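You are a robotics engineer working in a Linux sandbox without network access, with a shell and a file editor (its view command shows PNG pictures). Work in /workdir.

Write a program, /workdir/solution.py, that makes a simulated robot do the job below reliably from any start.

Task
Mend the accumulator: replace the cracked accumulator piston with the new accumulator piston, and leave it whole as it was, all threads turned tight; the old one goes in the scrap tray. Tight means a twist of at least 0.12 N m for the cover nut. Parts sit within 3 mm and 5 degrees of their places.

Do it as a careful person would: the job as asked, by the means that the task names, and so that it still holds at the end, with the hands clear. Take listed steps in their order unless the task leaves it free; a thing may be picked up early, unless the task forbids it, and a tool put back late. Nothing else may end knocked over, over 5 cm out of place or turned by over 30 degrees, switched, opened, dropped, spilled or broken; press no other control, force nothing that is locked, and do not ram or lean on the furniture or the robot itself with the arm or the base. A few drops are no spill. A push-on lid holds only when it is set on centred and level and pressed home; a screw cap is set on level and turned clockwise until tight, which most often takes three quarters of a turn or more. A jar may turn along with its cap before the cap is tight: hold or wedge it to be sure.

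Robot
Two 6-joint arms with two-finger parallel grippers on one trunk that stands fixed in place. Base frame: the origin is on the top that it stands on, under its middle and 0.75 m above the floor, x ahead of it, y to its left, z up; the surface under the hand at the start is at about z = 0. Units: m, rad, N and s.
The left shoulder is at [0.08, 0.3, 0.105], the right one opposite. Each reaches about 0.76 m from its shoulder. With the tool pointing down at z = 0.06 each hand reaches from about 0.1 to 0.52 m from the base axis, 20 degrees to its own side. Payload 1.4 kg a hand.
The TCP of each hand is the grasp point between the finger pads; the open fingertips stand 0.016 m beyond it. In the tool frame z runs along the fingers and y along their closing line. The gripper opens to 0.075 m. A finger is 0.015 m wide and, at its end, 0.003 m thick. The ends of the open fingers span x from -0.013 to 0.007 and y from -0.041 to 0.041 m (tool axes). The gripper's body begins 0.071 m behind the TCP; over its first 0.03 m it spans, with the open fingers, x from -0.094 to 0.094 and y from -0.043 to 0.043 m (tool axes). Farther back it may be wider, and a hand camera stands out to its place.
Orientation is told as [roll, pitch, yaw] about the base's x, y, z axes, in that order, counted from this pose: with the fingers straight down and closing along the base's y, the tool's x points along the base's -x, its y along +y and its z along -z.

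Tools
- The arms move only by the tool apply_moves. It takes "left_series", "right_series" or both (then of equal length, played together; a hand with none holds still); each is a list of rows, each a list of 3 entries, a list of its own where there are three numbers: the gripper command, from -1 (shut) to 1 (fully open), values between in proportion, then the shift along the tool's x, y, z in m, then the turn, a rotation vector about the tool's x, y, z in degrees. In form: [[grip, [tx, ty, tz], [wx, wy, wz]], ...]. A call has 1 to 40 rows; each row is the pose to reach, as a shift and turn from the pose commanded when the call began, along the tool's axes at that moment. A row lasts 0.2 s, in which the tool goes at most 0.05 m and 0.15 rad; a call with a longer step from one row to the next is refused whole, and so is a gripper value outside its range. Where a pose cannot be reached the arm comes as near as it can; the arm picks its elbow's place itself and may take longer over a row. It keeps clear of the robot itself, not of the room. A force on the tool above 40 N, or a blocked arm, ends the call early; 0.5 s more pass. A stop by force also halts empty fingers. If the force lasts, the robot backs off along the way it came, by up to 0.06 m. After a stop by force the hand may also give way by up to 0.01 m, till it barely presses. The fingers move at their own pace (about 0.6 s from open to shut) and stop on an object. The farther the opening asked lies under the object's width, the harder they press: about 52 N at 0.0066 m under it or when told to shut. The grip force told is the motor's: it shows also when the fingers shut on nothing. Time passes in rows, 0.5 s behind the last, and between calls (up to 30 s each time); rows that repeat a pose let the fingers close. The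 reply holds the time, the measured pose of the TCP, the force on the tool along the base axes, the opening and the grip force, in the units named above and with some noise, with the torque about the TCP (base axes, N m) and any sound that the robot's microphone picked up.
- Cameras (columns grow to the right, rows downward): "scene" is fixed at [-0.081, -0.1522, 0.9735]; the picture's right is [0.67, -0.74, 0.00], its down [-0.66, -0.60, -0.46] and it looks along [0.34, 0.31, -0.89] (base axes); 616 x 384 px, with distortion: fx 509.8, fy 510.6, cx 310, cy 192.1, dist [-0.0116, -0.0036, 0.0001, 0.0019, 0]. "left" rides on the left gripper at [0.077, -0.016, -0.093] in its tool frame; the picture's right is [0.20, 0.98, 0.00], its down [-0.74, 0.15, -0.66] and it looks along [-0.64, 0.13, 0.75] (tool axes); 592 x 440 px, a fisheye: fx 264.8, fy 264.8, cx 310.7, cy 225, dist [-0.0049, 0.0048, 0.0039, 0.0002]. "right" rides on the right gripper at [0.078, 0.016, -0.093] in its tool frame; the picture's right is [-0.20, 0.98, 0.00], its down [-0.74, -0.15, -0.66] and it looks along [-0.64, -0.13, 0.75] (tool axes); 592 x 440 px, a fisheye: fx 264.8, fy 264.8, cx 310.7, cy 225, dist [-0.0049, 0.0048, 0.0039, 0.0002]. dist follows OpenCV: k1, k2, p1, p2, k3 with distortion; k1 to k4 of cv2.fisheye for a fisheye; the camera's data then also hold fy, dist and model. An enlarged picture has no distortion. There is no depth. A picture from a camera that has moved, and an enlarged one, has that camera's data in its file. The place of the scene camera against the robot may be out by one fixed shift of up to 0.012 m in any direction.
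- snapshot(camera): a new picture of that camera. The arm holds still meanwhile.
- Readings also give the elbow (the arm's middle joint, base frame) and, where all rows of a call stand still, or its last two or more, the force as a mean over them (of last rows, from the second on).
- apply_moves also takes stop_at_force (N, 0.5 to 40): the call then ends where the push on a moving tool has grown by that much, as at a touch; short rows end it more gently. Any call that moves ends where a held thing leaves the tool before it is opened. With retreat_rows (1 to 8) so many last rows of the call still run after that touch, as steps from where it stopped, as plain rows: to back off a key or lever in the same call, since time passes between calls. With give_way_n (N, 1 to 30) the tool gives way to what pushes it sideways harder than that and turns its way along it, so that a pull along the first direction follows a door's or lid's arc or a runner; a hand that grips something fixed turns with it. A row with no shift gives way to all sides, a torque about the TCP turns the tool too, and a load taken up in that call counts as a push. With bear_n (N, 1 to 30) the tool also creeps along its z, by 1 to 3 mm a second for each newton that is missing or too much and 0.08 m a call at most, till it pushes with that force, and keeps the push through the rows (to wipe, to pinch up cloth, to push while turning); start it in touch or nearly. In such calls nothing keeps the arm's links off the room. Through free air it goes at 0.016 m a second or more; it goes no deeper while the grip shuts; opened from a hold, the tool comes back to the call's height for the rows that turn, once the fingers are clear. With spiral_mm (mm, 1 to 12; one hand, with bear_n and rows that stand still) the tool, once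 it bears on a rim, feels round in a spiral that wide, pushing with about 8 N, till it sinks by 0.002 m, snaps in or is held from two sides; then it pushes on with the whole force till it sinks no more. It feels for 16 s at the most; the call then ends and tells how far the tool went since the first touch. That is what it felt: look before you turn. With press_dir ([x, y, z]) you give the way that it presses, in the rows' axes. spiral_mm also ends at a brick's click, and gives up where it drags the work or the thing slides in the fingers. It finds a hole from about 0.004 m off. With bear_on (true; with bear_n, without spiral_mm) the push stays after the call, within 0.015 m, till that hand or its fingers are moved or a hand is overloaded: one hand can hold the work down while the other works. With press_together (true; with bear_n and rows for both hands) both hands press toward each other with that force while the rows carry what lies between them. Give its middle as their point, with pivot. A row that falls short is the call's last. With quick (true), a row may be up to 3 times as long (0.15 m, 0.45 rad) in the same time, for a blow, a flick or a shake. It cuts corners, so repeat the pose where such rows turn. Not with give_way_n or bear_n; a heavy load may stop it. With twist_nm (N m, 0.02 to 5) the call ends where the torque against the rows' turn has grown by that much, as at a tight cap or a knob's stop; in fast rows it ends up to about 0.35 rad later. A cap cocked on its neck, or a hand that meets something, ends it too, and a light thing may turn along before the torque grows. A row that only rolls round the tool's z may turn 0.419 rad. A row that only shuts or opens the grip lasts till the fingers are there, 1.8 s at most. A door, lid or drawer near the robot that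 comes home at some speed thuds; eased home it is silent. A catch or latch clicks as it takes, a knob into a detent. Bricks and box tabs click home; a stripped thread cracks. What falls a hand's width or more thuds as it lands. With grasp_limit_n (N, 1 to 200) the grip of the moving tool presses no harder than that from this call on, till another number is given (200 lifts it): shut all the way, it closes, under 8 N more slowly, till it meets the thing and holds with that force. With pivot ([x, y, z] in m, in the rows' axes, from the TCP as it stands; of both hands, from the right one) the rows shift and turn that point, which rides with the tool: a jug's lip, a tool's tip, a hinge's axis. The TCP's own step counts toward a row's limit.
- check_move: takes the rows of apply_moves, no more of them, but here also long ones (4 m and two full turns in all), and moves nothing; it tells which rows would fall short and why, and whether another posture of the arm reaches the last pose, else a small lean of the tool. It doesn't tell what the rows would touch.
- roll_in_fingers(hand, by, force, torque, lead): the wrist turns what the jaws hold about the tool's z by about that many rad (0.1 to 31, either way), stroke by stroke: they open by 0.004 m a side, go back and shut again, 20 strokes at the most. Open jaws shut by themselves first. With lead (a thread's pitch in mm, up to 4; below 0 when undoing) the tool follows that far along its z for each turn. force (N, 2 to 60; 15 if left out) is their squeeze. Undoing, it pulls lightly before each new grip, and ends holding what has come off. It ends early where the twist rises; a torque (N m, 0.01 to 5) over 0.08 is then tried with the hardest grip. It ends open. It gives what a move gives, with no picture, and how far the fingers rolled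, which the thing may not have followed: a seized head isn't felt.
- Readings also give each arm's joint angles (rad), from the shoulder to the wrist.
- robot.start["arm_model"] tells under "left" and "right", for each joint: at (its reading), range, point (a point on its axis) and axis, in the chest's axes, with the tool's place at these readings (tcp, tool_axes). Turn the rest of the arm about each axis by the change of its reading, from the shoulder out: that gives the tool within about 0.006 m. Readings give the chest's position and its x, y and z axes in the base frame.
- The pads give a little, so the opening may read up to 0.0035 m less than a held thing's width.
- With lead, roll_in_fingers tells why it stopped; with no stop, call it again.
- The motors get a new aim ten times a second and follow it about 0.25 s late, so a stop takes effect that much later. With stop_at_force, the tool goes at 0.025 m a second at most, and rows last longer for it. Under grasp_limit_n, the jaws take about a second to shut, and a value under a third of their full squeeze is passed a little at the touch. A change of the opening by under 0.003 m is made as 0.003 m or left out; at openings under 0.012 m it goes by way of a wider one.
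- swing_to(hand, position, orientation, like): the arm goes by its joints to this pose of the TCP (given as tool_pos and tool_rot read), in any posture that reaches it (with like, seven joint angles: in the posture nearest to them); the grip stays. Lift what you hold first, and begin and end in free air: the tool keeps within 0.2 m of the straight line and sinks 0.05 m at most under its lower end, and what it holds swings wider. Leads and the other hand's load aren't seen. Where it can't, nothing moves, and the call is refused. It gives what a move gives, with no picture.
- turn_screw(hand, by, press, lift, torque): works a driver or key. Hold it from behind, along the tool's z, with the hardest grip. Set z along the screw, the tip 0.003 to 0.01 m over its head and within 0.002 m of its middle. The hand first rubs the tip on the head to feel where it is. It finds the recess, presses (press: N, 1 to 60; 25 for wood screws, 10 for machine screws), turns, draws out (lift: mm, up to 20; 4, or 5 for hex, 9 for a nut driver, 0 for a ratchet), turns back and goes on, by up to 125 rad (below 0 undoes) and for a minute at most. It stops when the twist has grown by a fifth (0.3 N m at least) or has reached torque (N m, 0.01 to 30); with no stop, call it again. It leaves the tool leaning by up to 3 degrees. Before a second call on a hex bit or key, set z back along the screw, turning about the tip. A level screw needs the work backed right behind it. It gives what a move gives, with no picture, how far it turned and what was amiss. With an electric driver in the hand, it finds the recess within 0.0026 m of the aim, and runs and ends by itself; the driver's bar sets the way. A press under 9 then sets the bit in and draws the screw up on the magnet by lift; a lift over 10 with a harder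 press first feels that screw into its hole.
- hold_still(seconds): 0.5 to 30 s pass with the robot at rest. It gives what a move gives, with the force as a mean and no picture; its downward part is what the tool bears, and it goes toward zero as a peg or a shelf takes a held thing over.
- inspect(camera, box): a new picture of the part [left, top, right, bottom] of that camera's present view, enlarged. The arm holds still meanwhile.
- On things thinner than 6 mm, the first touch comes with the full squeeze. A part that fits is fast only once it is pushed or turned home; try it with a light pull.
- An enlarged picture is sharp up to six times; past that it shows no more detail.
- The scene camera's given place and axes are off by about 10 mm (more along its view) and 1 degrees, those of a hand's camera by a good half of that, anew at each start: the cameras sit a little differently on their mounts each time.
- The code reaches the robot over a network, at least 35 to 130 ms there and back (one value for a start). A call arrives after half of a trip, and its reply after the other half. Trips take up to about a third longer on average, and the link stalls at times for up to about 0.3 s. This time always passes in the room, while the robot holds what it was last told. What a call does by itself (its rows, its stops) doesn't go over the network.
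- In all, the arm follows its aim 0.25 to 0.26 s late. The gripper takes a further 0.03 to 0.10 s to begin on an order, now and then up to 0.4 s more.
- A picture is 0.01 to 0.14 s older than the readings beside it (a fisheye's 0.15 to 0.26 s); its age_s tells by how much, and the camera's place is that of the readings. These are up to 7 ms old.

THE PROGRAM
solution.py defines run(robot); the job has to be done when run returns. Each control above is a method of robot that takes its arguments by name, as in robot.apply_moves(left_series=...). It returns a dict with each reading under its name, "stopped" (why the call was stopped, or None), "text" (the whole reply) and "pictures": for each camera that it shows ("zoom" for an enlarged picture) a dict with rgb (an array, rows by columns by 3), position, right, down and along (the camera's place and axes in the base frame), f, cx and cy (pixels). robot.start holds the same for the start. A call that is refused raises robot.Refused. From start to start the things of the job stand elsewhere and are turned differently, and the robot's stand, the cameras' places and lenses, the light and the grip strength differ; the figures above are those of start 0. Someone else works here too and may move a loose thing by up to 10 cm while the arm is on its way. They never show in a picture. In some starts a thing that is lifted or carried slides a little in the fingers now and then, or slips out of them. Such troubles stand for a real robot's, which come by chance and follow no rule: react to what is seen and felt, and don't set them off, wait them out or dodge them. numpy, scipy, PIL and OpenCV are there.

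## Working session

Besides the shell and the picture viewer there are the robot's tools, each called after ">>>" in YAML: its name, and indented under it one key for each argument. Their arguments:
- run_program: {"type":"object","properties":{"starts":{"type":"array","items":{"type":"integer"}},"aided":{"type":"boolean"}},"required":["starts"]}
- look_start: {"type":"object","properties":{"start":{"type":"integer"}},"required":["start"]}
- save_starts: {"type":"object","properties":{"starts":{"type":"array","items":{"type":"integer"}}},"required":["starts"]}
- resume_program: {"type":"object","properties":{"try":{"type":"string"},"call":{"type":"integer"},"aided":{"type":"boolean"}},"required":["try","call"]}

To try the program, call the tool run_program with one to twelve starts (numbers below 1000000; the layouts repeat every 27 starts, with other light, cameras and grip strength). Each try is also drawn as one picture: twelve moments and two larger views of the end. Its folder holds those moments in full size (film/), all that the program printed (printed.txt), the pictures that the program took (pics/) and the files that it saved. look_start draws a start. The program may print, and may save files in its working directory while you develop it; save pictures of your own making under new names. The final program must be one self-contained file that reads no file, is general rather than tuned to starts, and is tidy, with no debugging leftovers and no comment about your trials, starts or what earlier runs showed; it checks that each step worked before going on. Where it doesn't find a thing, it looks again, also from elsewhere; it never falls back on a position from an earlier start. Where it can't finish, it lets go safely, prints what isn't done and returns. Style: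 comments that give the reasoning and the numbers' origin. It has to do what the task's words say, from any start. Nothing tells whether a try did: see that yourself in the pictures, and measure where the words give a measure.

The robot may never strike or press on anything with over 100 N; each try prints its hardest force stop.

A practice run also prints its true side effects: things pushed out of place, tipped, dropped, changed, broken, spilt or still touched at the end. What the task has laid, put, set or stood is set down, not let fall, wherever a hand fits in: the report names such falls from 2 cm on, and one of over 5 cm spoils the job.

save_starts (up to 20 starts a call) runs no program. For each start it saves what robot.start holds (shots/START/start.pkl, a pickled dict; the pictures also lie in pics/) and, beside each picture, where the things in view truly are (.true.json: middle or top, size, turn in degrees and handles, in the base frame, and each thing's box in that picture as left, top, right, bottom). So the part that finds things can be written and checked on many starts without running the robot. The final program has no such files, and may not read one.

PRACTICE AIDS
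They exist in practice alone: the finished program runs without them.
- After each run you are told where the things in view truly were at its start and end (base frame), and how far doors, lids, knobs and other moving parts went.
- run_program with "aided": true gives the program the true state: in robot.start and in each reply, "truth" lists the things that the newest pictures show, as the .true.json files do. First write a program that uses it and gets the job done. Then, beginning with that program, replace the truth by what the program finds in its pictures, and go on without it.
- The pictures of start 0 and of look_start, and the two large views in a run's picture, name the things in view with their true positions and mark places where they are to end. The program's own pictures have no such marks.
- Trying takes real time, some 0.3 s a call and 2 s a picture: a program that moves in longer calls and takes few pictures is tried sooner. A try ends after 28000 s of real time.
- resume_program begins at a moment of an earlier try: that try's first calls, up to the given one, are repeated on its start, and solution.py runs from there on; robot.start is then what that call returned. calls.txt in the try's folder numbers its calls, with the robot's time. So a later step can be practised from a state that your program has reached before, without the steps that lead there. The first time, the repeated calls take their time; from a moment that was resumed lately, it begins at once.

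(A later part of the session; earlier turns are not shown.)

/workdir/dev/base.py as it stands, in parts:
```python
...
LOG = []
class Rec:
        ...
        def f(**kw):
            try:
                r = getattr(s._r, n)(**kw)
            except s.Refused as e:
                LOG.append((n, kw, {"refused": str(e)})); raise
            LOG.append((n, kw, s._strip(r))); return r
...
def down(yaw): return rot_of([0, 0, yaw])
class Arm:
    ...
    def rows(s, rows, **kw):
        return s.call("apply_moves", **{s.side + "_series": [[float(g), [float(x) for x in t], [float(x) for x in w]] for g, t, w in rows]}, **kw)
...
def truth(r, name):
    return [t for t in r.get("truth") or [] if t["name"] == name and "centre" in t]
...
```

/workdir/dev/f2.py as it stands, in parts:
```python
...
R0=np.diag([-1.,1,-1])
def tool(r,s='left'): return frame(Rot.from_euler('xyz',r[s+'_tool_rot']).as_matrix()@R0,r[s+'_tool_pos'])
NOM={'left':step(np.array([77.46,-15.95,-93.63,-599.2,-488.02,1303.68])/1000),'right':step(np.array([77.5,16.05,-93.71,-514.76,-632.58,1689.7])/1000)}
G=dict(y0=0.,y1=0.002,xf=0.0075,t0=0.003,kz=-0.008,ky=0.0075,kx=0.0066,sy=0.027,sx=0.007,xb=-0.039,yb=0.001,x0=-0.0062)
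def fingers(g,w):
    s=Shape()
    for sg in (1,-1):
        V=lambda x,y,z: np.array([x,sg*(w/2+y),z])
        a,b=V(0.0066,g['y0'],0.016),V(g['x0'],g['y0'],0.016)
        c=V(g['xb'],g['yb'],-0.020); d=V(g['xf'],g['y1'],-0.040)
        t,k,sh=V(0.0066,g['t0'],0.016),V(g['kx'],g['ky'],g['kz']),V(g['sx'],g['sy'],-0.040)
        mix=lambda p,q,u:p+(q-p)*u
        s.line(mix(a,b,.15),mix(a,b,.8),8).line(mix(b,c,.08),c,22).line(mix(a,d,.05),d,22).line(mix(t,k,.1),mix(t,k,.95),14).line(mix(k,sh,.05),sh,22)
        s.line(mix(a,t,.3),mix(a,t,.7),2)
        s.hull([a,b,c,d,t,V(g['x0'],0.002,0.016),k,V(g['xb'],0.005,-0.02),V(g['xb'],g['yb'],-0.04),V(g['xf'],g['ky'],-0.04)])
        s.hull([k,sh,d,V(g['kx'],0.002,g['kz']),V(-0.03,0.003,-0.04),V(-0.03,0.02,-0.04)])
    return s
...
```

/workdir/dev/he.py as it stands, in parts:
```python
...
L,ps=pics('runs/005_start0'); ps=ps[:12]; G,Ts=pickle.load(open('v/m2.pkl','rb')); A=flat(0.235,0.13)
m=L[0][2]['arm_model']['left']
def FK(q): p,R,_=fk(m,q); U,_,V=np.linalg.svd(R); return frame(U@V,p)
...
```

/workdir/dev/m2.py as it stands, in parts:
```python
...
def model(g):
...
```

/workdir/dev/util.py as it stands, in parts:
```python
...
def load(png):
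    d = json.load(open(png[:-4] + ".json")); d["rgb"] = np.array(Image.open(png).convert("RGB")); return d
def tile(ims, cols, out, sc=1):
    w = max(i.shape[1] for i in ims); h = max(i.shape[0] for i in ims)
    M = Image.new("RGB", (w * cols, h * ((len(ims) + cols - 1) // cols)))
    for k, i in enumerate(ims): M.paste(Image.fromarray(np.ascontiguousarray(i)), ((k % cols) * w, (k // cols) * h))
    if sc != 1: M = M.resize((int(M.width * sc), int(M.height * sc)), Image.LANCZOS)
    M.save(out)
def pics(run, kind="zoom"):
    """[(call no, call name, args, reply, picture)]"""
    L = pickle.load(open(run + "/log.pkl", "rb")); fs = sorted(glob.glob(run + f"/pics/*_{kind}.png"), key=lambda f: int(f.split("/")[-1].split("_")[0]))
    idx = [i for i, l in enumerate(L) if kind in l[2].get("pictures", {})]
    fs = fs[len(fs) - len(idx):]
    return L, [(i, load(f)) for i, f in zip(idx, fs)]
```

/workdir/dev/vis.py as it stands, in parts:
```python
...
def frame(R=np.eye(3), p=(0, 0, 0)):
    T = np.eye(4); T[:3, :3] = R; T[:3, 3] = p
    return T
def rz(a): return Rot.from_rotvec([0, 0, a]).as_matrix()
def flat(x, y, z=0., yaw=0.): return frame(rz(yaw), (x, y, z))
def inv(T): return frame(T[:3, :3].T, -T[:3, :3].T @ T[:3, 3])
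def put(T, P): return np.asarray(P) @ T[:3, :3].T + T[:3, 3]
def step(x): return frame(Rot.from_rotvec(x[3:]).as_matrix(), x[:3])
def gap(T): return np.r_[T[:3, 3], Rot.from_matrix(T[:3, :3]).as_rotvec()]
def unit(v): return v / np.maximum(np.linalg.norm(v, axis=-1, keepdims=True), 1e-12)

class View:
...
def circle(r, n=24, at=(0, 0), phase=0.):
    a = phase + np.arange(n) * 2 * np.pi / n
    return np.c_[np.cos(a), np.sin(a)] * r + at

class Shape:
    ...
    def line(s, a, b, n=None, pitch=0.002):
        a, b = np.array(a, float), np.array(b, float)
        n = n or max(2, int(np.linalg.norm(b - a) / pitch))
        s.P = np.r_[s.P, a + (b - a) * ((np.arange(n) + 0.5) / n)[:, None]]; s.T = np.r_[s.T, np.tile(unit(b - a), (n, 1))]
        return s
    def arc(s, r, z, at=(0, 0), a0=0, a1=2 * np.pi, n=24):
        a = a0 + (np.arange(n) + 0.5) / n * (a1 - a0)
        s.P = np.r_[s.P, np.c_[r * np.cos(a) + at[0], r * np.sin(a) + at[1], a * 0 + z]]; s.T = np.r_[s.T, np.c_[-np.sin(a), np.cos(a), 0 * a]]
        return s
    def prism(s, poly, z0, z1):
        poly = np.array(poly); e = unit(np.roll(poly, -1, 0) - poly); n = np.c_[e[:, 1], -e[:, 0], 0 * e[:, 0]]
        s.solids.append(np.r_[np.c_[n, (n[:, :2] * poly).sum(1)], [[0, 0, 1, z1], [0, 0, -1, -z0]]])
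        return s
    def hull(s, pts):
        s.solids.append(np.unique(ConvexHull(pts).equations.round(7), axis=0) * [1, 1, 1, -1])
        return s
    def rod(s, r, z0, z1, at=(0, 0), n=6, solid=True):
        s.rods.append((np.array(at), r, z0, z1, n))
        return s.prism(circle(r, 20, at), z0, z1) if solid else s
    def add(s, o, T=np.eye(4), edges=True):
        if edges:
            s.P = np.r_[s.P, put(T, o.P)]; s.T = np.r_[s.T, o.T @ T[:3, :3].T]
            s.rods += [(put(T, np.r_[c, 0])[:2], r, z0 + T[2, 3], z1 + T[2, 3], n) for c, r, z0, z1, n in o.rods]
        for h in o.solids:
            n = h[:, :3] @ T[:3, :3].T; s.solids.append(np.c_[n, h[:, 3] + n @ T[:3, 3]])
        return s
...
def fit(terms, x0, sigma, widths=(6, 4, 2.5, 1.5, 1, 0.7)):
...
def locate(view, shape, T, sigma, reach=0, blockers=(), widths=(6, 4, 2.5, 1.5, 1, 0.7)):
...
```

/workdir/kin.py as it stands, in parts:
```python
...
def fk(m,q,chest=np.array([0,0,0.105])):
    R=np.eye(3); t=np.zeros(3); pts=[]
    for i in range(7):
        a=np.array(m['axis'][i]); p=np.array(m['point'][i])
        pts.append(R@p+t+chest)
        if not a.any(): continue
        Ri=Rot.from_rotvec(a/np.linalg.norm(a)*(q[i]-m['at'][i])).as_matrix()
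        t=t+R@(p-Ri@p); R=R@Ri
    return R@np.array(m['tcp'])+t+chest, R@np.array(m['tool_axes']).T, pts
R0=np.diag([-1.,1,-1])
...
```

View /workdir/v/a.png

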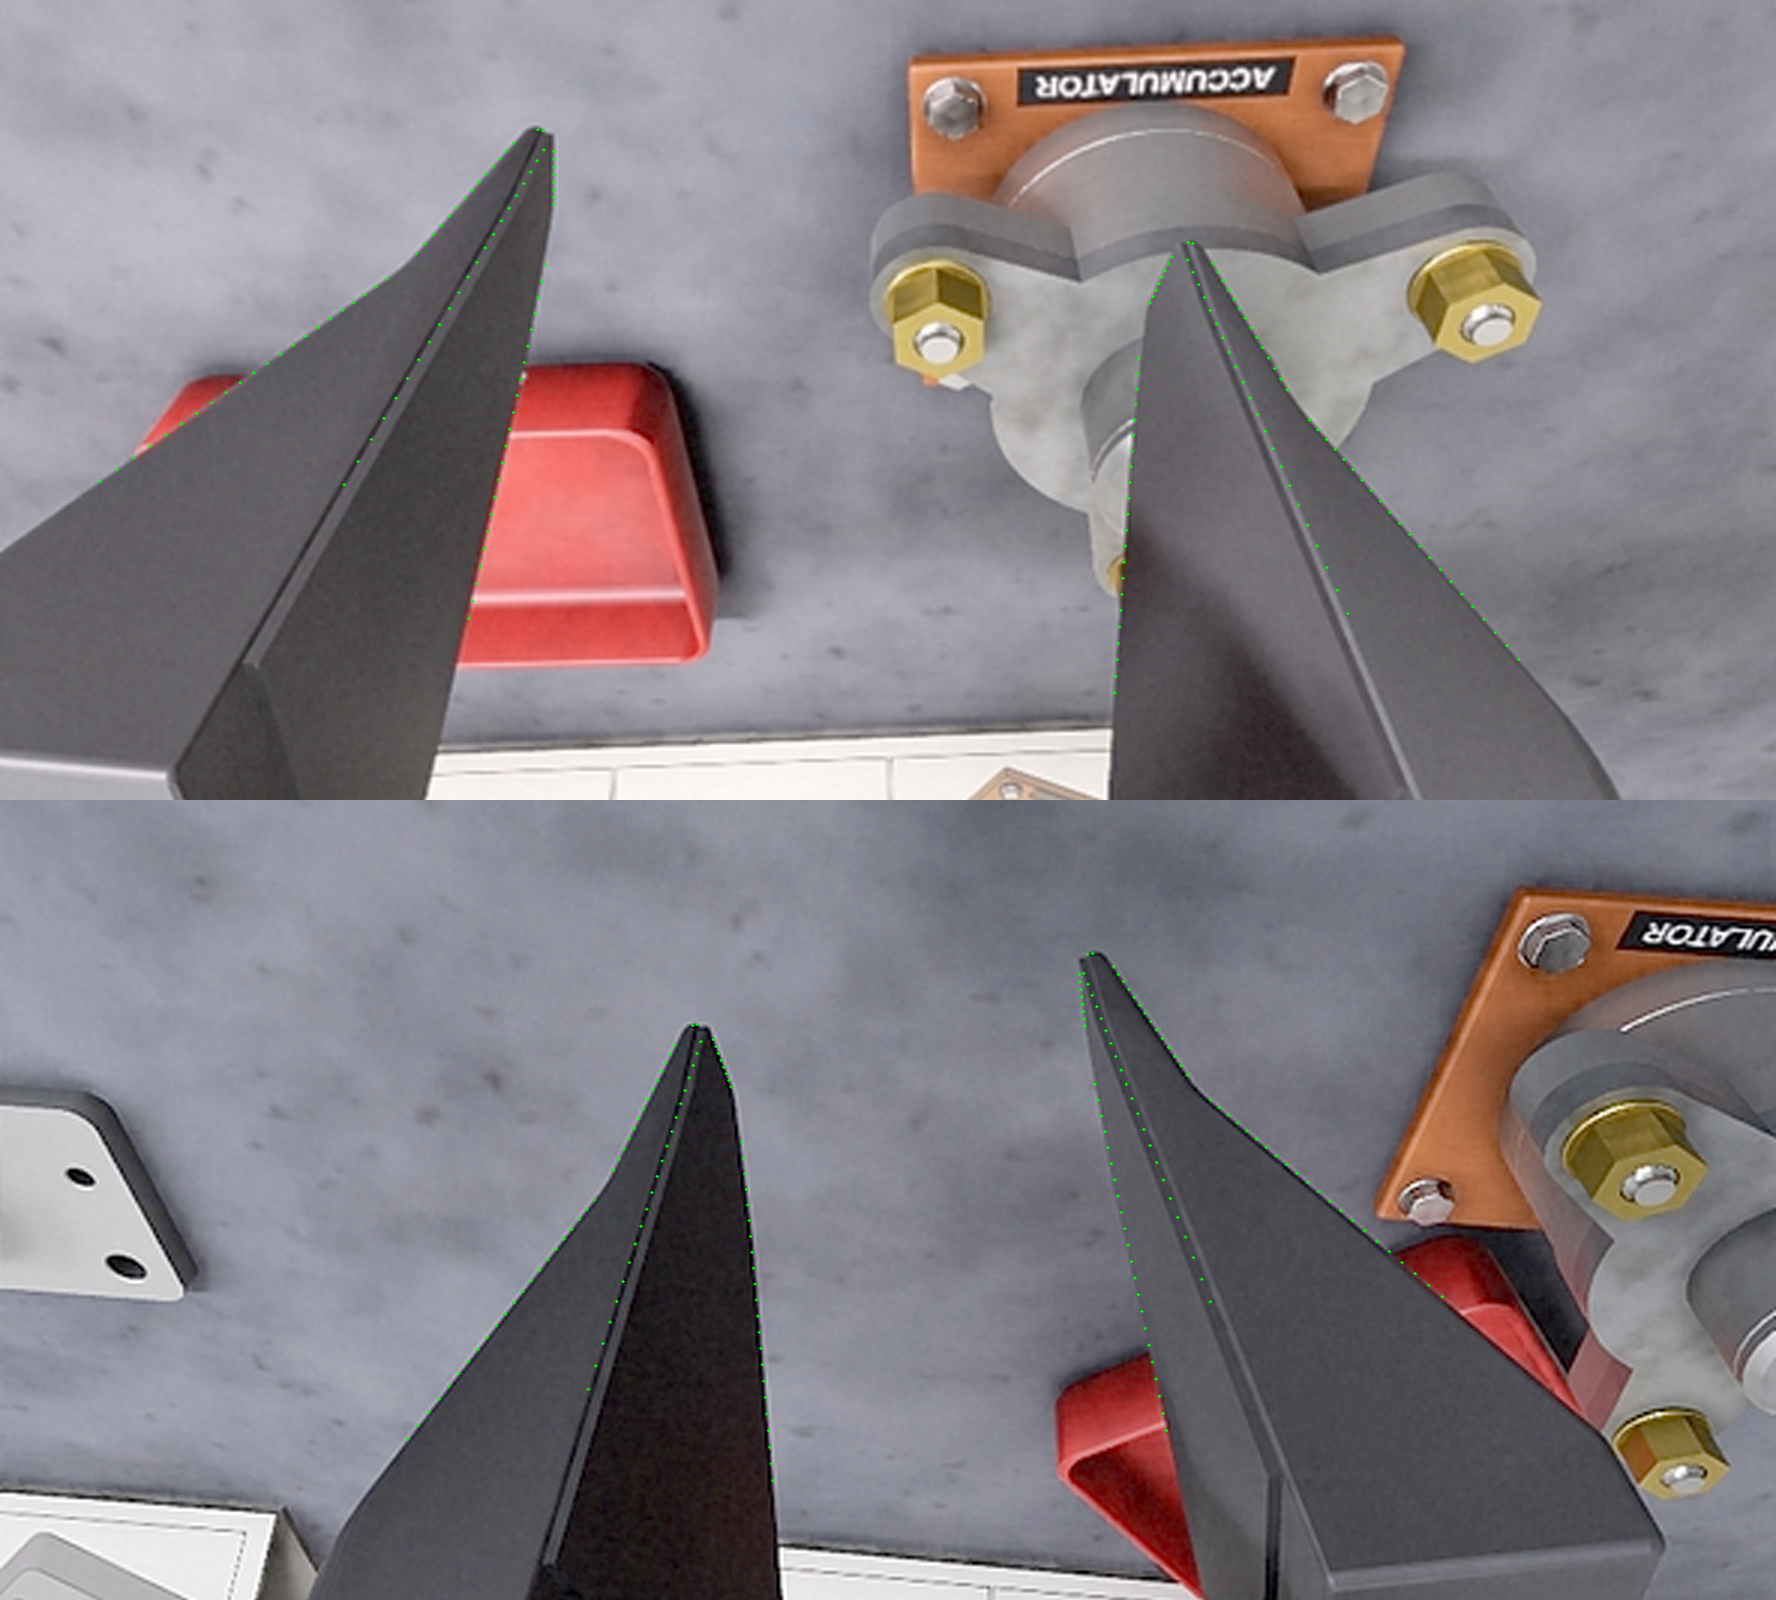

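```bash
cd /workdir; cat > dev/kin2.py <<'E'
from vis import *
R0=np.diag([-1.,1,-1]); JN=[0,1,3,4,5,6]
def tool(r,s='left'): return frame(Rot.from_euler('xyz',r[s+'_tool_rot']).as_matrix()@R0,r[s+'_tool_pos'])
class Chain:
    def __init__(s,start,side):
        m=start['arm_model'][side]; c=frame(np.array(start['chest axes']).T,start['chest position'])
        s.at=np.array(m['at'])[JN]; s.range=np.array(m['range'])[JN]
        s.pt=put(c,np.array(m['point'])[JN]); s.ax=unit(np.array(m['axis'])[JN])@c[:3,:3].T
        U,_,V=np.linalg.svd(np.array(m['tool_axes']).T); s.home=c@frame(U@V,m['tcp'])
    def fk(s,q,jac=False):
        T=np.eye(4); P=[];A=[]
        Rs=Rot.from_rotvec(s.ax*(q-s.at)[:,None]).as_matrix()
        for p,a,R in zip(s.pt,s.ax,Rs):
            P.append(put(T,p));A.append(T[:3,:3]@a); T=T@frame(R,p-R@p)
        T=T@s.home
        return (T,np.c_[np.cross(A,T[:3,3]-P),A].T) if jac else T
    def ik(s,T,q):
        q=np.array(q)
        for _ in range(30):
            F,J=s.fk(q,True); e=np.r_[T[:3,3]-F[:3,3],Rot.from_matrix(T[:3,:3]@F[:3,:3].T).as_rotvec()]
            if np.abs(e).max()<1e-6: break
            q=q+np.linalg.solve(J.T@J+1e-6*np.eye(6),J.T@e).clip(-.3,.3)
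        return q
E
cat > dev/id1.py <<'E'
import sys; sys.path.insert(0,'dev')
from kin2 import *; from util import *
from scipy.optimize import least_squares
np.set_printoptions(precision=3,suppress=True,linewidth=150)
import cv2
def data(run,side='left'):
    L=pickle.load(open(run+'/log.pkl','rb')); ch=Chain(L[0][2],side); T=np.eye(4); D=[]
    for n,kw,r in L:
        if n=='apply_moves' and side+'_series' in kw:
            g,t,w=kw[side+'_series'][-1]; T=T@step(np.r_[t,np.radians(w)])
            q=ch.ik(tool(r,side),np.array(r[side+'_joint angles'])[JN]); J=ch.fk(q,True)[1]
            D.append((T,q,-J.T@np.r_[r[side+'_contact_force'],r[side+'_moment']]))
    return L,ch,D
if __name__=='__main__':
  ims=[]
  for run in ('runs/004_start0','runs/005_start0'):
    L,ch,D=data(run); T0=tool(L[0][2])
    def E(x): return np.array([ch.ik(T0@step(x[:6])@T,q)-q for T,q,_ in D])
    tau=np.array([d[2] for d in D])
    r=least_squares(lambda x:((E(x)*x[6:]-tau)/[.15,.15,.15,.08,.08,.03]).ravel(),np.r_[np.zeros(6),80,80,80,10,10,10],loss='soft_l1',x_scale=np.r_[[.01]*6,[10]*6])
    print(r.x[:6]*1000,r.x[6:],(T0@step(r.x[:6])))
    e=E(r.x); print('res',(e*r.x[6:]-tau).std(0),'mean tau',tau.mean(0))
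    for j in range(6):
        im=np.full((300,300,3),255,np.uint8); im[150]=0; im[:,150]=0
        for a,b in zip(e[:,j],tau[:,j]): cv2.circle(im,(int(150+a*4000),int(150-b/r.x[6+j]*4000)),2,(255,0,0),-1)
        ims.append(im)
    print(np.percentile(e,[3,97],axis=0)*1000)
  tile(ims,6,'v/a.png')
E
python3 dev/id1.py
```

```text
[ 0.652  0.952 -0.02  -4.814  6.095 -2.218] [ 26.363 -30.468 101.216  -4.232   3.78    9.378] [[-1.    -0.007 -0.016  0.397]
 [-0.007  1.    -0.007  0.296]
 [ 0.016 -0.007 -1.     0.115]
 [ 0.     0.     0.     1.   ]]
res [0.108 0.214 0.256 0.747 0.113 0.04 ] mean tau [ 0.017 -0.063 -0.245 -0.186  0.043 -0.022]
[[ -5.532 -13.777 -19.934  -6.779   9.398 -10.652]
 [  5.09   17.52   13.582  10.016  11.231   3.983]]
[  0.276   4.641  -3.614 -21.11   -1.006  -2.621] [ 13.547 -28.102 115.882 -13.332   4.722   1.598] [[-1.    -0.008 -0.009  0.397]
 [-0.008  1.     0.009  0.299]
 [ 0.009  0.009 -1.     0.119]
 [ 0.     0.     0.     1.   ]]
res [0.202 0.308 0.537 0.809 0.163 0.097] mean tau [-0.056 -0.03  -0.13  -0.105  0.063 -0.025]
[[-14.487 -18.122 -19.091  -6.703  -1.954 -30.771]
 [  5.153  18.113  15.032  36.805  33.811  35.607]]
```

View /workdir/v/a.png

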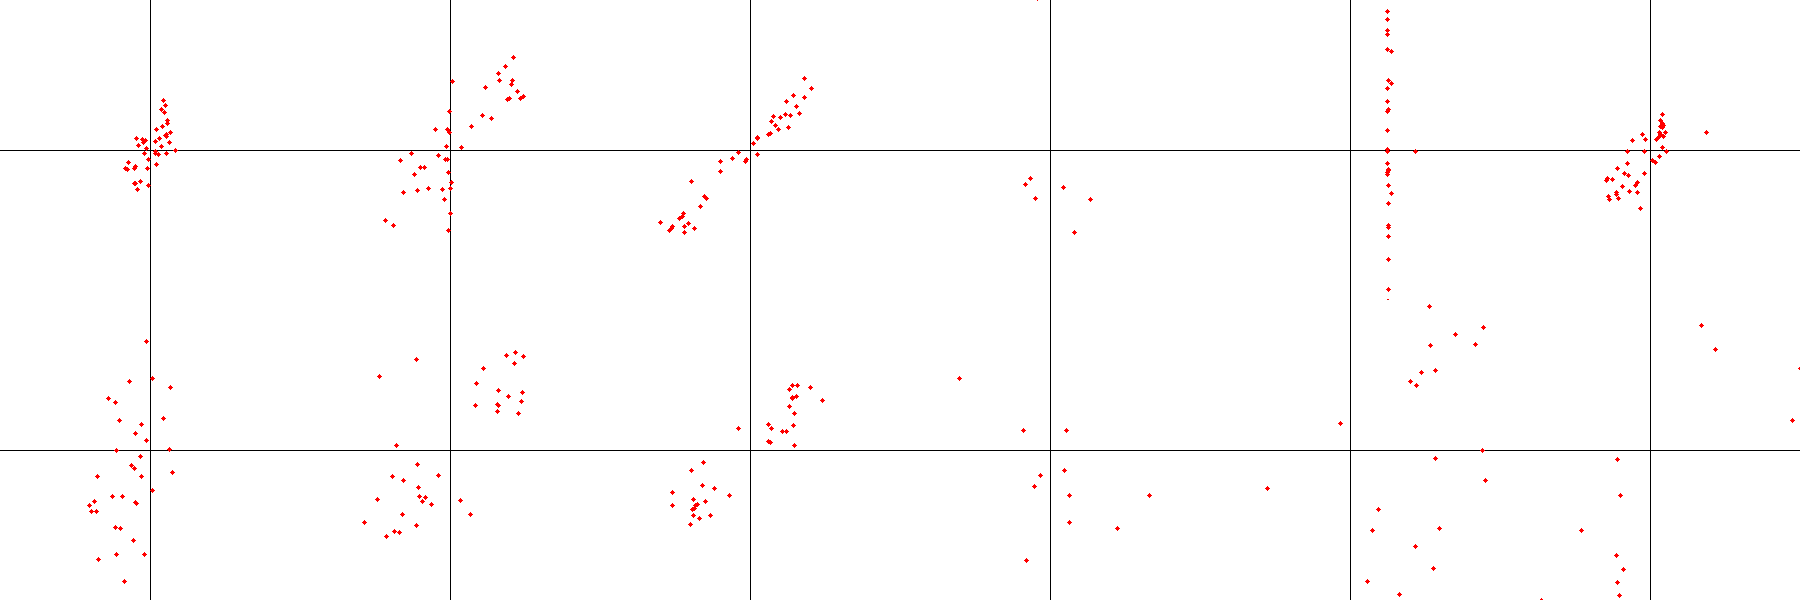

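```bash
cd /workdir; cat > dev/e4.py <<'E'
def main(robot):
    a = Arm(robot, "left"); ch = Chain(robot.start, "left")
    n = np.array([t["centre"] for t in truth(robot.start, "cover nut")]); c = n.mean(0) * [1, 1, 0]
    yaw = np.arctan2(c[1] - 0.3, c[0] - 0.06)
    cmd = [tool(robot.start)]
    def to(T, hold=0):
        d = gap(inv(cmd[0]) @ T); k = int(max(1, np.ceil(np.linalg.norm(d[:3]) / 0.03), np.ceil(np.linalg.norm(d[3:]) / 0.12)))
        a.rows([(1, d[:3] * min(1, i / k), np.degrees(d[3:]) * min(1, i / k)) for i in range(1, k + 1 + hold)]); cmd[0] = T
    to(frame(down(0), [0.33, 0.28, 0.14]))
    to(frame(down(yaw), c + [0, 0, 0.125]))
    q0 = ch.ik(cmd[0], np.array(a.last["left_joint angles"])[JN])
    for j in range(6):
        for u in (4, 3, 2, 1, 0, -1, -2, -4, -3, -2, -1, 0, 1, 2, 0):
            q = q0 + np.eye(6)[j] * u * (0.01 if j < 3 else 0.02)
            to(ch.fk(q), 1)
            LOG[-1][2]["qcmd"] = q; LOG[-1][2]["j"] = j
            if u in (4, 0, -4, 2, -2): robot.inspect(camera="left", box=[190, 40, 430, 260])
E
mk() { cat dev/base.py; sed '/^from vis/d' dev/vis.py dev/kin2.py; cat $1; }; mk dev/e4.py > solution.py
```

```text
(no output)
```

>>> run_program:
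  starts: [6,12]
  aided: true

```text
start 6: the program ran to its end; ended at 92 s after 146 calls; force stops 0; side effects: none; picture: runs/007_start6/film.png
truly, at the start (base frame, m): new accumulator piston middle [0.348, -0.027, 0.022], turned -148.0 degrees; accumulator cover middle [0.248, 0.08, 0.067], turned -90.0 degrees; cover nut middle [0.288, 0.08, 0.065], turned -90.0 degrees; cover nut middle [0.208, 0.126, 0.065], turned -90.0 degrees; cover nut middle [0.209, 0.034, 0.065], turned -90.0 degrees; scrap tray top [0.217, -0.083, 0.004], turned -157.0 degrees; pump cover middle [0.31, -0.35, 0.012], turned -90.0 degrees; leaflet middle [0.542, 0.11, 0.133], turned -95.0 degrees; outer rotor middle [0.2, -0.375, 0.006], turned -90.0 degrees; leaflet middle [0.564, -0.52, 0.133], turned -90.0 degrees; pump dowel middle [0.355, -0.555, 0.017], turned -90.0 degrees; pump body middle [0.235, -0.52, 0.018], turned -90.0 degrees; scrap tray middle [0.217, -0.083, 0.014], turned -157.0 degrees; pump dowel middle [0.355, -0.595, 0.017], turned -90.0 degrees; inner rotor middle [0.365, 0.6, 0.028], turned -92.0 degrees; pump screw middle [0.355, -0.635, 0.014], turned -90.0 degrees
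truly, at the end (base frame, m): new accumulator piston middle [0.348, -0.027, 0.022], turned -148.0 degrees; accumulator cover middle [0.248, 0.08, 0.067], turned -90.0 degrees; cover nut middle [0.288, 0.08, 0.065], turned -90.0 degrees; cover nut middle [0.208, 0.126, 0.065], turned -90.0 degrees; cover nut middle [0.209, 0.034, 0.065], turned -90.0 degrees; scrap tray top [0.217, -0.083, 0.004], turned -157.0 degrees; pump cover middle [0.31, -0.35, 0.012], turned -90.0 degrees; scrap tray middle [0.217, -0.083, 0.014], turned -157.0 degrees; outer rotor middle [0.2, -0.375, 0.006], turned -90.0 degrees; leaflet middle [0.564, -0.52, 0.133], turned -90.0 degrees; pump dowel middle [0.355, -0.555, 0.017], turned -90.0 degrees; pump body middle [0.235, -0.52, 0.018], turned -90.0 degrees; leaflet middle [0.542, 0.11, 0.133], turned -95.0 degrees; pump dowel middle [0.355, -0.595, 0.017], turned -90.0 degrees; pump screw middle [0.355, -0.635, 0.014], turned -90.0 degrees; pump screw middle [0.355, -0.675, 0.014], turned -90.0 degrees

start 12: the program ran to its end; ended at 97 s after 146 calls; force stops 0; side effects: none; picture: runs/007_start12/film.png
truly, at the start (base frame, m): new accumulator piston middle [0.262, -0.144, 0.022], turned -20.0 degrees; accumulator cover middle [0.298, 0.03, 0.067], turned -90.0 degrees; cover nut middle [0.338, 0.03, 0.065], turned -90.0 degrees; cover nut middle [0.258, 0.076, 0.065], turned -90.0 degrees; cover nut middle [0.259, -0.016, 0.065], turned -90.0 degrees; scrap tray top [0.414, 0.074, 0.004], turned 72.0 degrees; pump cover middle [0.36, -0.4, 0.012], turned -90.0 degrees; outer rotor middle [0.25, -0.425, 0.006], turned -90.0 degrees; scrap tray middle [0.414, 0.074, 0.014], turned 72.0 degrees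; inner rotor middle [0.415, 0.55, 0.028], turned -92.0 degrees; pump body middle [0.285, -0.57, 0.018], turned -90.0 degrees; pump dowel middle [0.405, -0.605, 0.017], turned -90.0 degrees; leaflet middle [0.614, -0.57, 0.133], turned -90.0 degrees; leaflet middle [0.608, -0.012, 0.133], turned -91.0 degrees; pump dowel middle [0.405, -0.645, 0.017], turned -90.0 degrees; pump screw middle [0.405, -0.685, 0.014], turned -90.0 degrees
truly, at the end (base frame, m): new accumulator piston middle [0.262, -0.144, 0.022], turned -20.0 degrees; accumulator cover middle [0.298, 0.03, 0.067], turned -90.0 degrees; cover nut middle [0.338, 0.03, 0.065], turned -90.0 degrees; cover nut middle [0.258, 0.076, 0.065], turned -90.0 degrees; cover nut middle [0.259, -0.016, 0.065], turned -90.0 degrees; scrap tray top [0.414, 0.074, 0.004], turned 72.0 degrees; pump cover middle [0.36, -0.4, 0.012], turned -90.0 degrees; scrap tray middle [0.414, 0.074, 0.014], turned 72.0 degrees; outer rotor middle [0.25, -0.425, 0.006], turned -90.0 degrees; pump body middle [0.285, -0.57, 0.018], turned -90.0 degrees; leaflet middle [0.608, -0.012, 0.133], turned -91.0 degrees; pump dowel middle [0.405, -0.605, 0.017], turned -90.0 degrees; leaflet middle [0.614, -0.57, 0.133], turned -90.0 degrees; pump dowel middle [0.405, -0.645, 0.017], turned -90.0 degrees; pump screw middle [0.405, -0.685, 0.014], turned -90.0 degrees; pump screw middle [0.405, -0.725, 0.014], turned -90.0 degrees
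```

```bash
cd /workdir; cat > dev/id2.py <<'E'
import sys; sys.path.insert(0,'dev')
from kin2 import *; from util import *; import m2; from f2 import NOM
np.set_printoptions(precision=1,suppress=True,linewidth=170)
G,_=pickle.load(open('v/m2.pkl','rb')); s=m2.model(G)
for run,A in (('runs/007_start6',flat(0.235,0.08)),('runs/007_start12',flat(0.285,0.03))):
    L,ps=pics(run); ps=dict(ps); ch=Chain(L[0][2],'left'); rows={j:[] for j in range(6)}
    for i,(n,kw,r) in enumerate(L):
        if 'qcmd' in r:
            q=ch.ik(tool(r),r['qcmd']); j=r['j']; b=np.nan
            if i+1 in ps:
                v=View(ps[i+1]); T,_,_=locate(v,s,inv(v.pose)@A,[.01,.01,.01,.05,.05,.05],50)
                b=(ch.ik(A@inv(T)@inv(NOM['left']),q)-q)[j]
            rows[j].append((r['qcmd'][j]-q[j],b,q[j]))
    for j in range(6):
        a=np.array(rows[j])*1000; print(j,'q',a[:,2]-a[4,2]-a[4,0]); print('  e',a[:,0]); print('  b',a[:,1])
E
python3 dev/id2.py
```

```text
0 q [ 38.2  36.1  28.2  17.7   6.8  -1.5 -13.  -33.8 -29.9 -27.3 -15.2  -3.5   4.1  15.1   6.1]
  e [ 1.8 -6.1 -8.2 -7.7 -6.8 -8.5 -7.  -6.2 -0.1  7.3  5.2  3.5  5.9  4.9 -6.1]
  b [42.9  nan 48.2  nan 48.2  nan 47.7 47.8  nan 42.6  nan 42.4  nan 43.2 48. ]
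1 q [ 26.3  26.2  24.9  23.8  22.7  12.8   6.4 -15.9 -15.5 -15.3 -15.1  -9.5  -3.1   2.    1.5]
  e [ 13.7   3.8  -4.9 -13.8 -22.7 -22.8 -26.4 -24.1 -14.5  -4.7   5.1   9.5  13.1  18.   -1.5]
  b [-25.1   nan -23.8   nan -21.1   nan -21.5 -22.5   nan -23.3   nan -24.5   nan -24.8 -23.4]
2 q [ 22.2  21.3  20.   19.   10.5   2.8  -8.9 -32.3 -32.2 -31.4 -26.  -13.8  -0.6   4.9   3.7]
  e [ 17.8   8.7  -0.   -9.  -10.5 -12.8 -11.1  -7.7   2.2  11.4  16.   13.8  10.6  15.1  -3.7]
  b [ 8.2  nan 10.6  nan  9.   nan 11.4 12.1  nan 10.8  nan  9.5  nan  9.8 11.5]
3 q [ 77.1  75.2  55.3  33.6  12.2  -8.4 -28.8 -69.3 -67.  -49.5 -33.3 -10.   10.7  30.8  10.8]
  e [  2.9 -15.2 -15.3 -13.6 -12.2 -11.6 -11.2 -10.7   7.    9.5  13.3  10.    9.3   9.2 -10.8]
  b [-27.4   nan -18.    nan -16.9   nan -18.  -16.2   nan -19.6   nan -20.4   nan -20.7 -18. ]
4 q [ 66.  66.  51.  33.  12.  -7. -26. -65. -66. -51. -33. -14.   7.  22.   9.]
  e [ 14.  -6. -11. -13. -12. -13. -14. -15.   6.  11.  13.  14.  13.  18.  -9.]
  b [43.8  nan 54.7  nan 55.3  nan 54.7 54.9  nan 49.6  nan 47.7  nan 50.3 54.3]
5 q [ 70.   71.6  58.2  35.   10.9  -4.7 -26.4 -68.6 -68.2 -52.5 -30.9 -14.8  10.9  27.1  13.1]
  e [ 10.  -11.6 -18.2 -15.  -10.9 -15.3 -13.6 -11.4   8.2  12.5  10.9  14.8   9.1  12.9 -13.1]
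  b [59.3  nan 67.8  nan 68.9  nan 69.4 73.6  nan 65.   nan 64.5  nan 63.6 68.8]
0 q [ 30.2  26.7  24.   13.5   3.2  -3.2 -14.1 -35.2 -31.  -28.5 -17.2  -4.7   3.5  13.1   5.4]
  e [ 9.8  3.3 -4.  -3.5 -3.2 -6.8 -5.9 -4.8  1.   8.5  7.2  4.7  6.5  6.9 -5.4]
  b [22.5  nan 28.4  nan 28.3  nan 27.2 26.8  nan 21.2  nan 22.3  nan 22.9 30.2]
1 q [ 20.7  21.2  18.8  18.6  19.1  17.8  12.9 -22.2 -20.2 -20.2 -20.3 -19.   -5.7  -5.7  -6. ]
  e [ 19.3   8.8   1.2  -8.6 -19.1 -27.8 -32.9 -17.8  -9.8   0.2  10.3  19.   15.7  25.7   6. ]
  b [-69.9   nan -68.1   nan -68.5   nan -66.7 -65.4   nan -67.    nan -68.2   nan -68.7 -68.2]
2 q [ 24.1  21.4  20.4  21.4  12.8  -5.6 -11.4 -38.4 -33.8 -34.9 -24.5 -17.   -6.4   4.8   3. ]
  e [ 15.9   8.6  -0.4 -11.4 -12.8  -4.4  -8.6  -1.6   3.8  14.9  14.5  17.   16.4  15.2  -3. ]
  b [80.8  nan 83.9  nan 82.7  nan 85.5 88.3  nan 86.2  nan 85.5  nan 80.4 82. ]
3 q [ 73.7  70.1  60.1  35.   17.3   1.7 -29.6 -55.1 -58.2 -51.6 -29.6 -11.   10.1  34.6  15. ]
  e [  6.3 -10.1 -20.1 -15.  -17.3 -21.7 -10.4 -24.9  -1.8  11.6   9.6  11.    9.9   5.4 -15. ]
  b [-68.    nan -58.8   nan -58.    nan -49.3 -61.4   nan -61.8   nan -61.6   nan -63.9 -55.5]
4 q [ 65.  65.  49.  35.   9.  -7. -28. -68. -68. -53. -30. -12.   5.  28.   9.]
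  e [ 15.  -5.  -9. -15.  -9. -13. -12. -12.   8.  13.  10.  12.  15.  12.  -9.]
  b [-42.7   nan -31.7   nan -28.2   nan -31.3 -28.5   nan -34.6   nan -36.5   nan -37.2 -31. ]
5 q [ 63.2  64.5  50.2  28.6   9.4  -9.8 -31.2 -70.  -69.9 -54.  -29.4 -11.6  10.5  27.8   9.8]
  e [ 16.8  -4.5 -10.2  -8.6  -9.4 -10.2  -8.8 -10.    9.9  14.    9.4  11.6   9.5  12.2  -9.8]
  b [10.7  nan 19.   nan 16.   nan 16.8 17.1  nan 10.4  nan 12.4  nan 13.2 17.8]
```

```bash
cd /workdir; sed -i 's/\.line(mix(a,d,.05),d,22)//; s/G=dict(y0=0.,y1=0.002,xf=0.0075,t0=0.003,kz=-0.008,ky=0.0075,kx=0.0066,sy=0.027,sx=0.007,xb=-0.039,yb=0.001,x0=-0.0062)/G=dict(y0=0.,y1=0.002,xf=0.0075,t0=0.0027,kz=-0.010,ky=0.0077,kx=0.0066,sy=0.020,sx=0.007,xb=-0.038,yb=0.001,x0=-0.0065)/' dev/f2.py; python3 dev/f2.py | tail -8
cat > dev/shapes.py <<'E'
from vis import *
STUD_R, STUD_TOP, SEAT, DECK = 0.053, 0.072, 0.052, 0.059
THIRD = 2 * np.pi / 3

def lobed(s, z0, z1, rims):
    """The three-eared outline that body and cover share."""
    s.prism(circle(0.036), z0, z1)
    x0, y0 = 0.0326, 0.0153
    a = np.linspace(-1, 1, 9) * (np.pi / 2 - 0.16); tip = np.c_[STUD_R + 0.012 * np.cos(a), 0.012 * np.sin(a)]
    for k in range(3):
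        e = Shape().prism(np.r_[[(x0, -y0)], tip, [(x0, y0)]], z0, z1)
        for z in rims:
            e.line((x0, -y0, z), np.r_[tip[0], z], 10).line((x0, y0, z), np.r_[tip[-1], z], 10).arc(0.012, z, (STUD_R, 0), a[0], a[-1], 14)
            if z > z0 or z0 == 0: e.arc(0.036, z, (0, 0), 0.44, THIRD - 0.44, 16)
        s.add(e, flat(0, 0, 0, k * THIRD))
    return s

def outline(s, poly, z, pitch):
    for i in range(len(poly)): s.line(np.r_[poly[i - 1], z], np.r_[poly[i], z], pitch=pitch)
    return s
def box(x0, x1, y0, y1): return np.array([(x0, y0), (x1, y0), (x1, y1), (x0, y1)])

def make_body(top=False):
    s = Shape().prism(box(-0.045, 0.045, -0.05, 0.05), 0, 0.0049)
    outline(s, box(-0.045, 0.045, -0.05, 0.05), 0.0049, 0.004)
    outline(s, box(-0.0438, -0.0351, -0.028, 0.028), 0.0061, 0.0025)
    for c in box(-0.036, 0.036, -0.041, 0.041):
        s.arc(0.0065, 0.0068, c, n=12).prism(circle(0.0048, 8, c), 0, 0.0105)
    s.prism(circle(0.036), 0, SEAT)
    lobed(s, 0.042, SEAT, (0.042, SEAT))
    for c in circle(STUD_R, 3):
        s.arc(0.003, STUD_TOP, c, n=12)
        if top: s.rod(0.004, SEAT, STUD_TOP - 0.001, c)
    return s
def make_cover():
    s = lobed(Shape(), 0, 0.007, (0, 0.007))
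    return s.rod(0.019, 0.007, 0.028).arc(0.017, 0.030, n=40).arc(0.019, 0.028, n=30).arc(0.019, 0.0071, n=30).prism(circle(0.017), 0.02, 0.030)
def make_nut():
    h = circle(0.0093, 6, phase=np.pi / 6); s = Shape().prism(h, 0, 0.0109)
    for c in h: s.line(np.r_[c, 0.002], np.r_[c, 0.0109], 4)
    return outline(s, h, 0.0109, 0.0015).arc(0.0095, 0.0003, n=30).arc(0.0042, 0.0109, n=20)
def make_fingers(w):
    s = Shape()
    for sg in (1, -1):
        V = lambda x, y, z: np.array([x, sg * (w / 2 + y), z])
        a, b, c, d = V(0.0066, -0.0002, 0.016), V(-0.0065, -0.0002, 0.016), V(-0.0377, 0.0012, -0.020), V(0.0075, 0.002, -0.06)
        t, k, sh = V(0.0066, 0.0027, 0.016), V(0.0061, 0.0077, -0.0101), V(0.0063, 0.020, -0.040)
        mix = lambda p, q, u: p + (q - p) * u
        s.line(mix(a, b, .15), mix(a, b, .8), 8).line(mix(b, c, .08), c, 22).line(mix(t, k, .1), mix(t, k, .95), 14).line(mix(k, sh, .05), sh, 22).line(mix(a, t, .3), mix(a, t, .7), 2)
        s.hull([a, b, mix(b, c, 2), d, t, V(-0.0065, 0.002, 0.016), k, V(-0.06, 0.005, -0.056), V(0.006, 0.0077, -0.06)])
        s.hull([k, mix(k, sh, 1.7), d, V(0.006, 0.002, -0.01), V(-0.04, 0.003, -0.06), V(-0.04, 0.025, -0.06)])
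    return s
BODY, OPEN_BODY, COVER, NUT = make_body(), make_body(True), make_cover(), make_nut()
CLOSED = Shape().add(BODY).add(COVER, flat(0, 0, SEAT))
def stud(k, z=DECK): return flat(0, 0, 0, k * THIRD) @ flat(STUD_R, 0, z)
E
cat > dev/arm.py <<'E'
from kin2 import *
from shapes import *
DEAD = np.array([0.006, 0.020, 0.012, 0.012, 0.0125, 0.012])
NOMINAL = {'left': step(np.array([77.46, -15.95, -93.63, -599.2, -488.02, 1303.68]) / 1000), 'right': step(np.array([77.5, 16.05, -93.71, -514.76, -632.58, 1689.7]) / 1000)}
def mixT(A, B, u):
    return frame(A[:3, :3] @ Rot.from_rotvec(u * gap(inv(A) @ B)[3:]).as_matrix(), A[:3, 3] + u * (B[:3, 3] - A[:3, 3]))
def upright(p, yaw): return frame(rz(yaw) @ R0, p)
class Hand:
    def __init__(s, robot, side):
        s.robot, s.side, s.chain = robot, side, Chain(robot.start, side)
        s.mount, s.dq, s.centre = NOMINAL[side], np.zeros(6), np.zeros(6)
        s.read(robot.start); s.cmd = s.chain.fk(s.q); s.opening = s.width
    def read(s, r):
        s.last = r; g = lambda k: np.array(r[s.side + "_" + k])
        s.q = s.chain.ik(tool(r, s.side), g("joint angles")[JN]); s.width, s.force, s.squeeze = float(g("grip_width")), g("contact_force"), float(g("grip_force"))
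    @property
    def pose(s): return s.chain.fk(s.q + s.dq)
    def show(s, tag=""):
        T = s.pose
        print(len(LOG) - 1, tag, "t", s.last["time"], "p", (T[:3, 3] * 1000).round(1), "rot", np.degrees(Rot.from_matrix(T[:3, :3] @ R0).as_euler("xyz")).round(1), "F", s.force, "Mz", s.last[s.side + "_moment"][2], "w", s.width, s.squeeze, s.last["stopped"] or "")
    def send(s, poses, **kw):
        rows = []
        for T in poses:
            d = gap(inv(s.cmd) @ T); rows.append([float(np.clip(s.opening / 0.0375 - 1, -1, 1)), d[:3].tolist(), np.degrees(d[3:]).tolist()])
        s.read(s.robot.apply_moves(**{s.side + "_series": rows}, **kw)); s.cmd = poses[-1]
        if s.last["stopped"]: s.resync()
    def resync(s):
        s.cmd, s.centre = s.chain.fk(s.q), np.zeros(6)
    def grip(s, opening, **kw):
        s.opening = opening; s.send([s.cmd], **kw)
    def move(s, goal, pace=0.025, free=True, hold=1, **kw):
        start, q0 = s.pose, s.q; d = gap(inv(start) @ goal)
        n = int(max(1, np.ceil(np.linalg.norm(d[:3]) / pace), np.ceil(np.linalg.norm(d[3:]) / 0.075)))
        qs = [q0]
        for k in range(1, n + 1): qs.append(s.chain.ik(mixT(start, goal, k / n), qs[-1] + s.dq) - s.dq)
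        qs = np.array(qs); way = np.sign(np.diff(qs, axis=0)) * (np.ptp(qs, axis=0) > 0.001)
        aims = np.clip(qs[1:] + s.centre + way * DEAD, *s.chain.range.T)
        poses = [s.chain.fk(q) for q in aims]; poses += poses[-1:] * hold
        for k in range(0, len(poses), 40): s.send(poses[k:k + 40], **kw)
        if free and not s.last["stopped"]:
            moved = way[-1] * (s.q - q0) > 0.003
            s.centre = np.where(moved, s.centre + 0.6 * (aims[-1] - s.q - way[-1] * DEAD - s.centre), s.centre + 0.5 * way[-1] * np.minimum(np.abs(qs[-1] - s.q), 0.004) * (way[-1] * (qs[-1] - s.q) > 0))
    def miss(s, goal):
        T = s.pose; return goal[:3, 3] - T[:3, 3], np.linalg.norm(gap(inv(T) @ goal)[3:])
    def reach(s, goal, tol=0.0007, tries=5, **kw):
        for _ in range(tries):
            s.move(goal, **kw); d, a = s.miss(goal)
            if np.linalg.norm(d * [1, 1, 0.6]) < tol and a < 0.015: return True
        return False
    def look(s, box=(185, 50, 435, 280)):
        v = View(s.robot.inspect(camera=s.side, box=list(box))["pictures"]["zoom"]); v.q = s.q; return v
    def calibrate(s):
        shots = []
        for w in (0.075, 0.040, 0.014):
            s.grip(w); shots.append((s.look((160, 140, 460, 340)), make_fingers(s.width)))
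        T = inv(NOMINAL[s.side]); sig = [.008] * 3 + [.006] * 3
        T1, q, _ = locate(*shots[1], T, sig, 60)
        x, q, sd = fit([(v, f, lambda x: T @ step(x), ()) for v, f in shots], gap(inv(T) @ T1), sig)
        s.mount = inv(T @ step(x)); print("mount", q, (s.mount[:3, 3] - NOMINAL[s.side][:3, 3]) * 1000, np.degrees(x[3:]))
    def fingers(s): return (make_fingers(s.width), inv(s.mount))
    def sight(s, shape, A, reach=20, sig=(.004, .004, .004, .02, .02, .02), blockers=()):
        v = s.look(); T, q, sd = locate(v, shape, inv(s.pose @ s.mount) @ A, sig, reach, [s.fingers(), *blockers])
        old = s.pose; s.dq = s.chain.ik(A @ inv(T) @ inv(s.mount), s.q + s.dq) - s.q
        print("  sight q %.2f" % q, "shift", ((s.pose - old)[:3, 3] * 1000).round(1), "dq", (s.dq * 1000).round(0))
        return v, T
E
cat > dev/e5.py <<'E'
def tell(r, name="cover nut"):
    for t in truth(r, name): print("     ", name, t["centre"], t["yaw"], t["tilt"], t["foot_top_z"])
def main(robot):
    h = Hand(robot, "left")
    n = np.array([t["centre"] for t in truth(robot.start, "cover nut")]); c = n.mean(0) * [1, 1, 0]
    A = flat(*c); yaw = np.arctan2(c[1] - 0.3, c[0] - 0.06)
    h.move(upright([0.33, 0.28, 0.14], 0))
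    h.move(upright(c + [0, 0, 0.135], yaw)); h.show()
    h.calibrate(); h.grip(0.03)
    h.sight(CLOSED, A, 70, (.015, .015, .015, .08, .08, .08))
    h.reach(upright(c + [0, 0, 0.125], yaw)); h.show()
    h.sight(CLOSED, A)
    p = (A @ stud(0))[:3, 3]; yaw = np.radians(-30) + np.pi / 6 * 0
    yaw = np.radians(-30 + 0)
    for z in (0.040, 0.034, 0.0185):
        h.reach(upright(p + [0, 0, z], yaw)); h.show()
        h.sight(CLOSED, A)
    h.reach(upright(p + [0, 0, 0.0185], yaw)); h.show()
    h.sight(CLOSED, A); h.show()
    for k in range(3):
        r = robot.roll_in_fingers(hand="left", by=-3.14, lead=-1.25, force=30); h.read(r); h.resync()
        print([l for l in r["text"].split("\n") if not l.startswith(("right", "chest", "left_"))]); h.show()
        h.sight(CLOSED, A); h.show(); tell(LOG[-1][2])
E
cat > mk.sh <<'E'
#!/bin/bash
cd /workdir; { cat dev/base.py; for f in vis kin2 shapes arm; do sed '/^from \(vis\|kin2\|shapes\) import/d' dev/$f.py; done; cat "$@"; } > solution.py; python3 -c "import ast;ast.parse(open('solution.py').read())"
E
chmod +x mk.sh; ./mk.sh dev/e5.py; python3 -c "import solution"
```

```text
0.8851582503419864 {'y0': -0.17, 'y1': 2.0, 'xf': 7.5, 't0': 2.78, 'kz': -10.44, 'ky': 7.64, 'kx': 6.29, 'sy': 19.87, 'sx': 6.49, 'xb': -37.21, 'yb': 1.2, 'x0': -6.45}
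left [0.38 3.06 0.14] [ 0.12  0.38 -0.03]
right [-10.96   0.97   5.68] [ 0.2  -0.01 -0.37]
left [-4.34  0.65  2.4 ] [ 0.22 -0.26 -0.4 ]
right [-0.28 -2.4  -1.14] [ 0.75 -0.02  0.16]
left [ 4.73 -0.77 -6.23] [-0.11 -0.28 -0.07]
right [ 3.13 -8.1   3.88] [0.06 0.13 0.1 ]
left [-0.17  0.73  3.04] [ 0.03 -0.02 -0.26]
```

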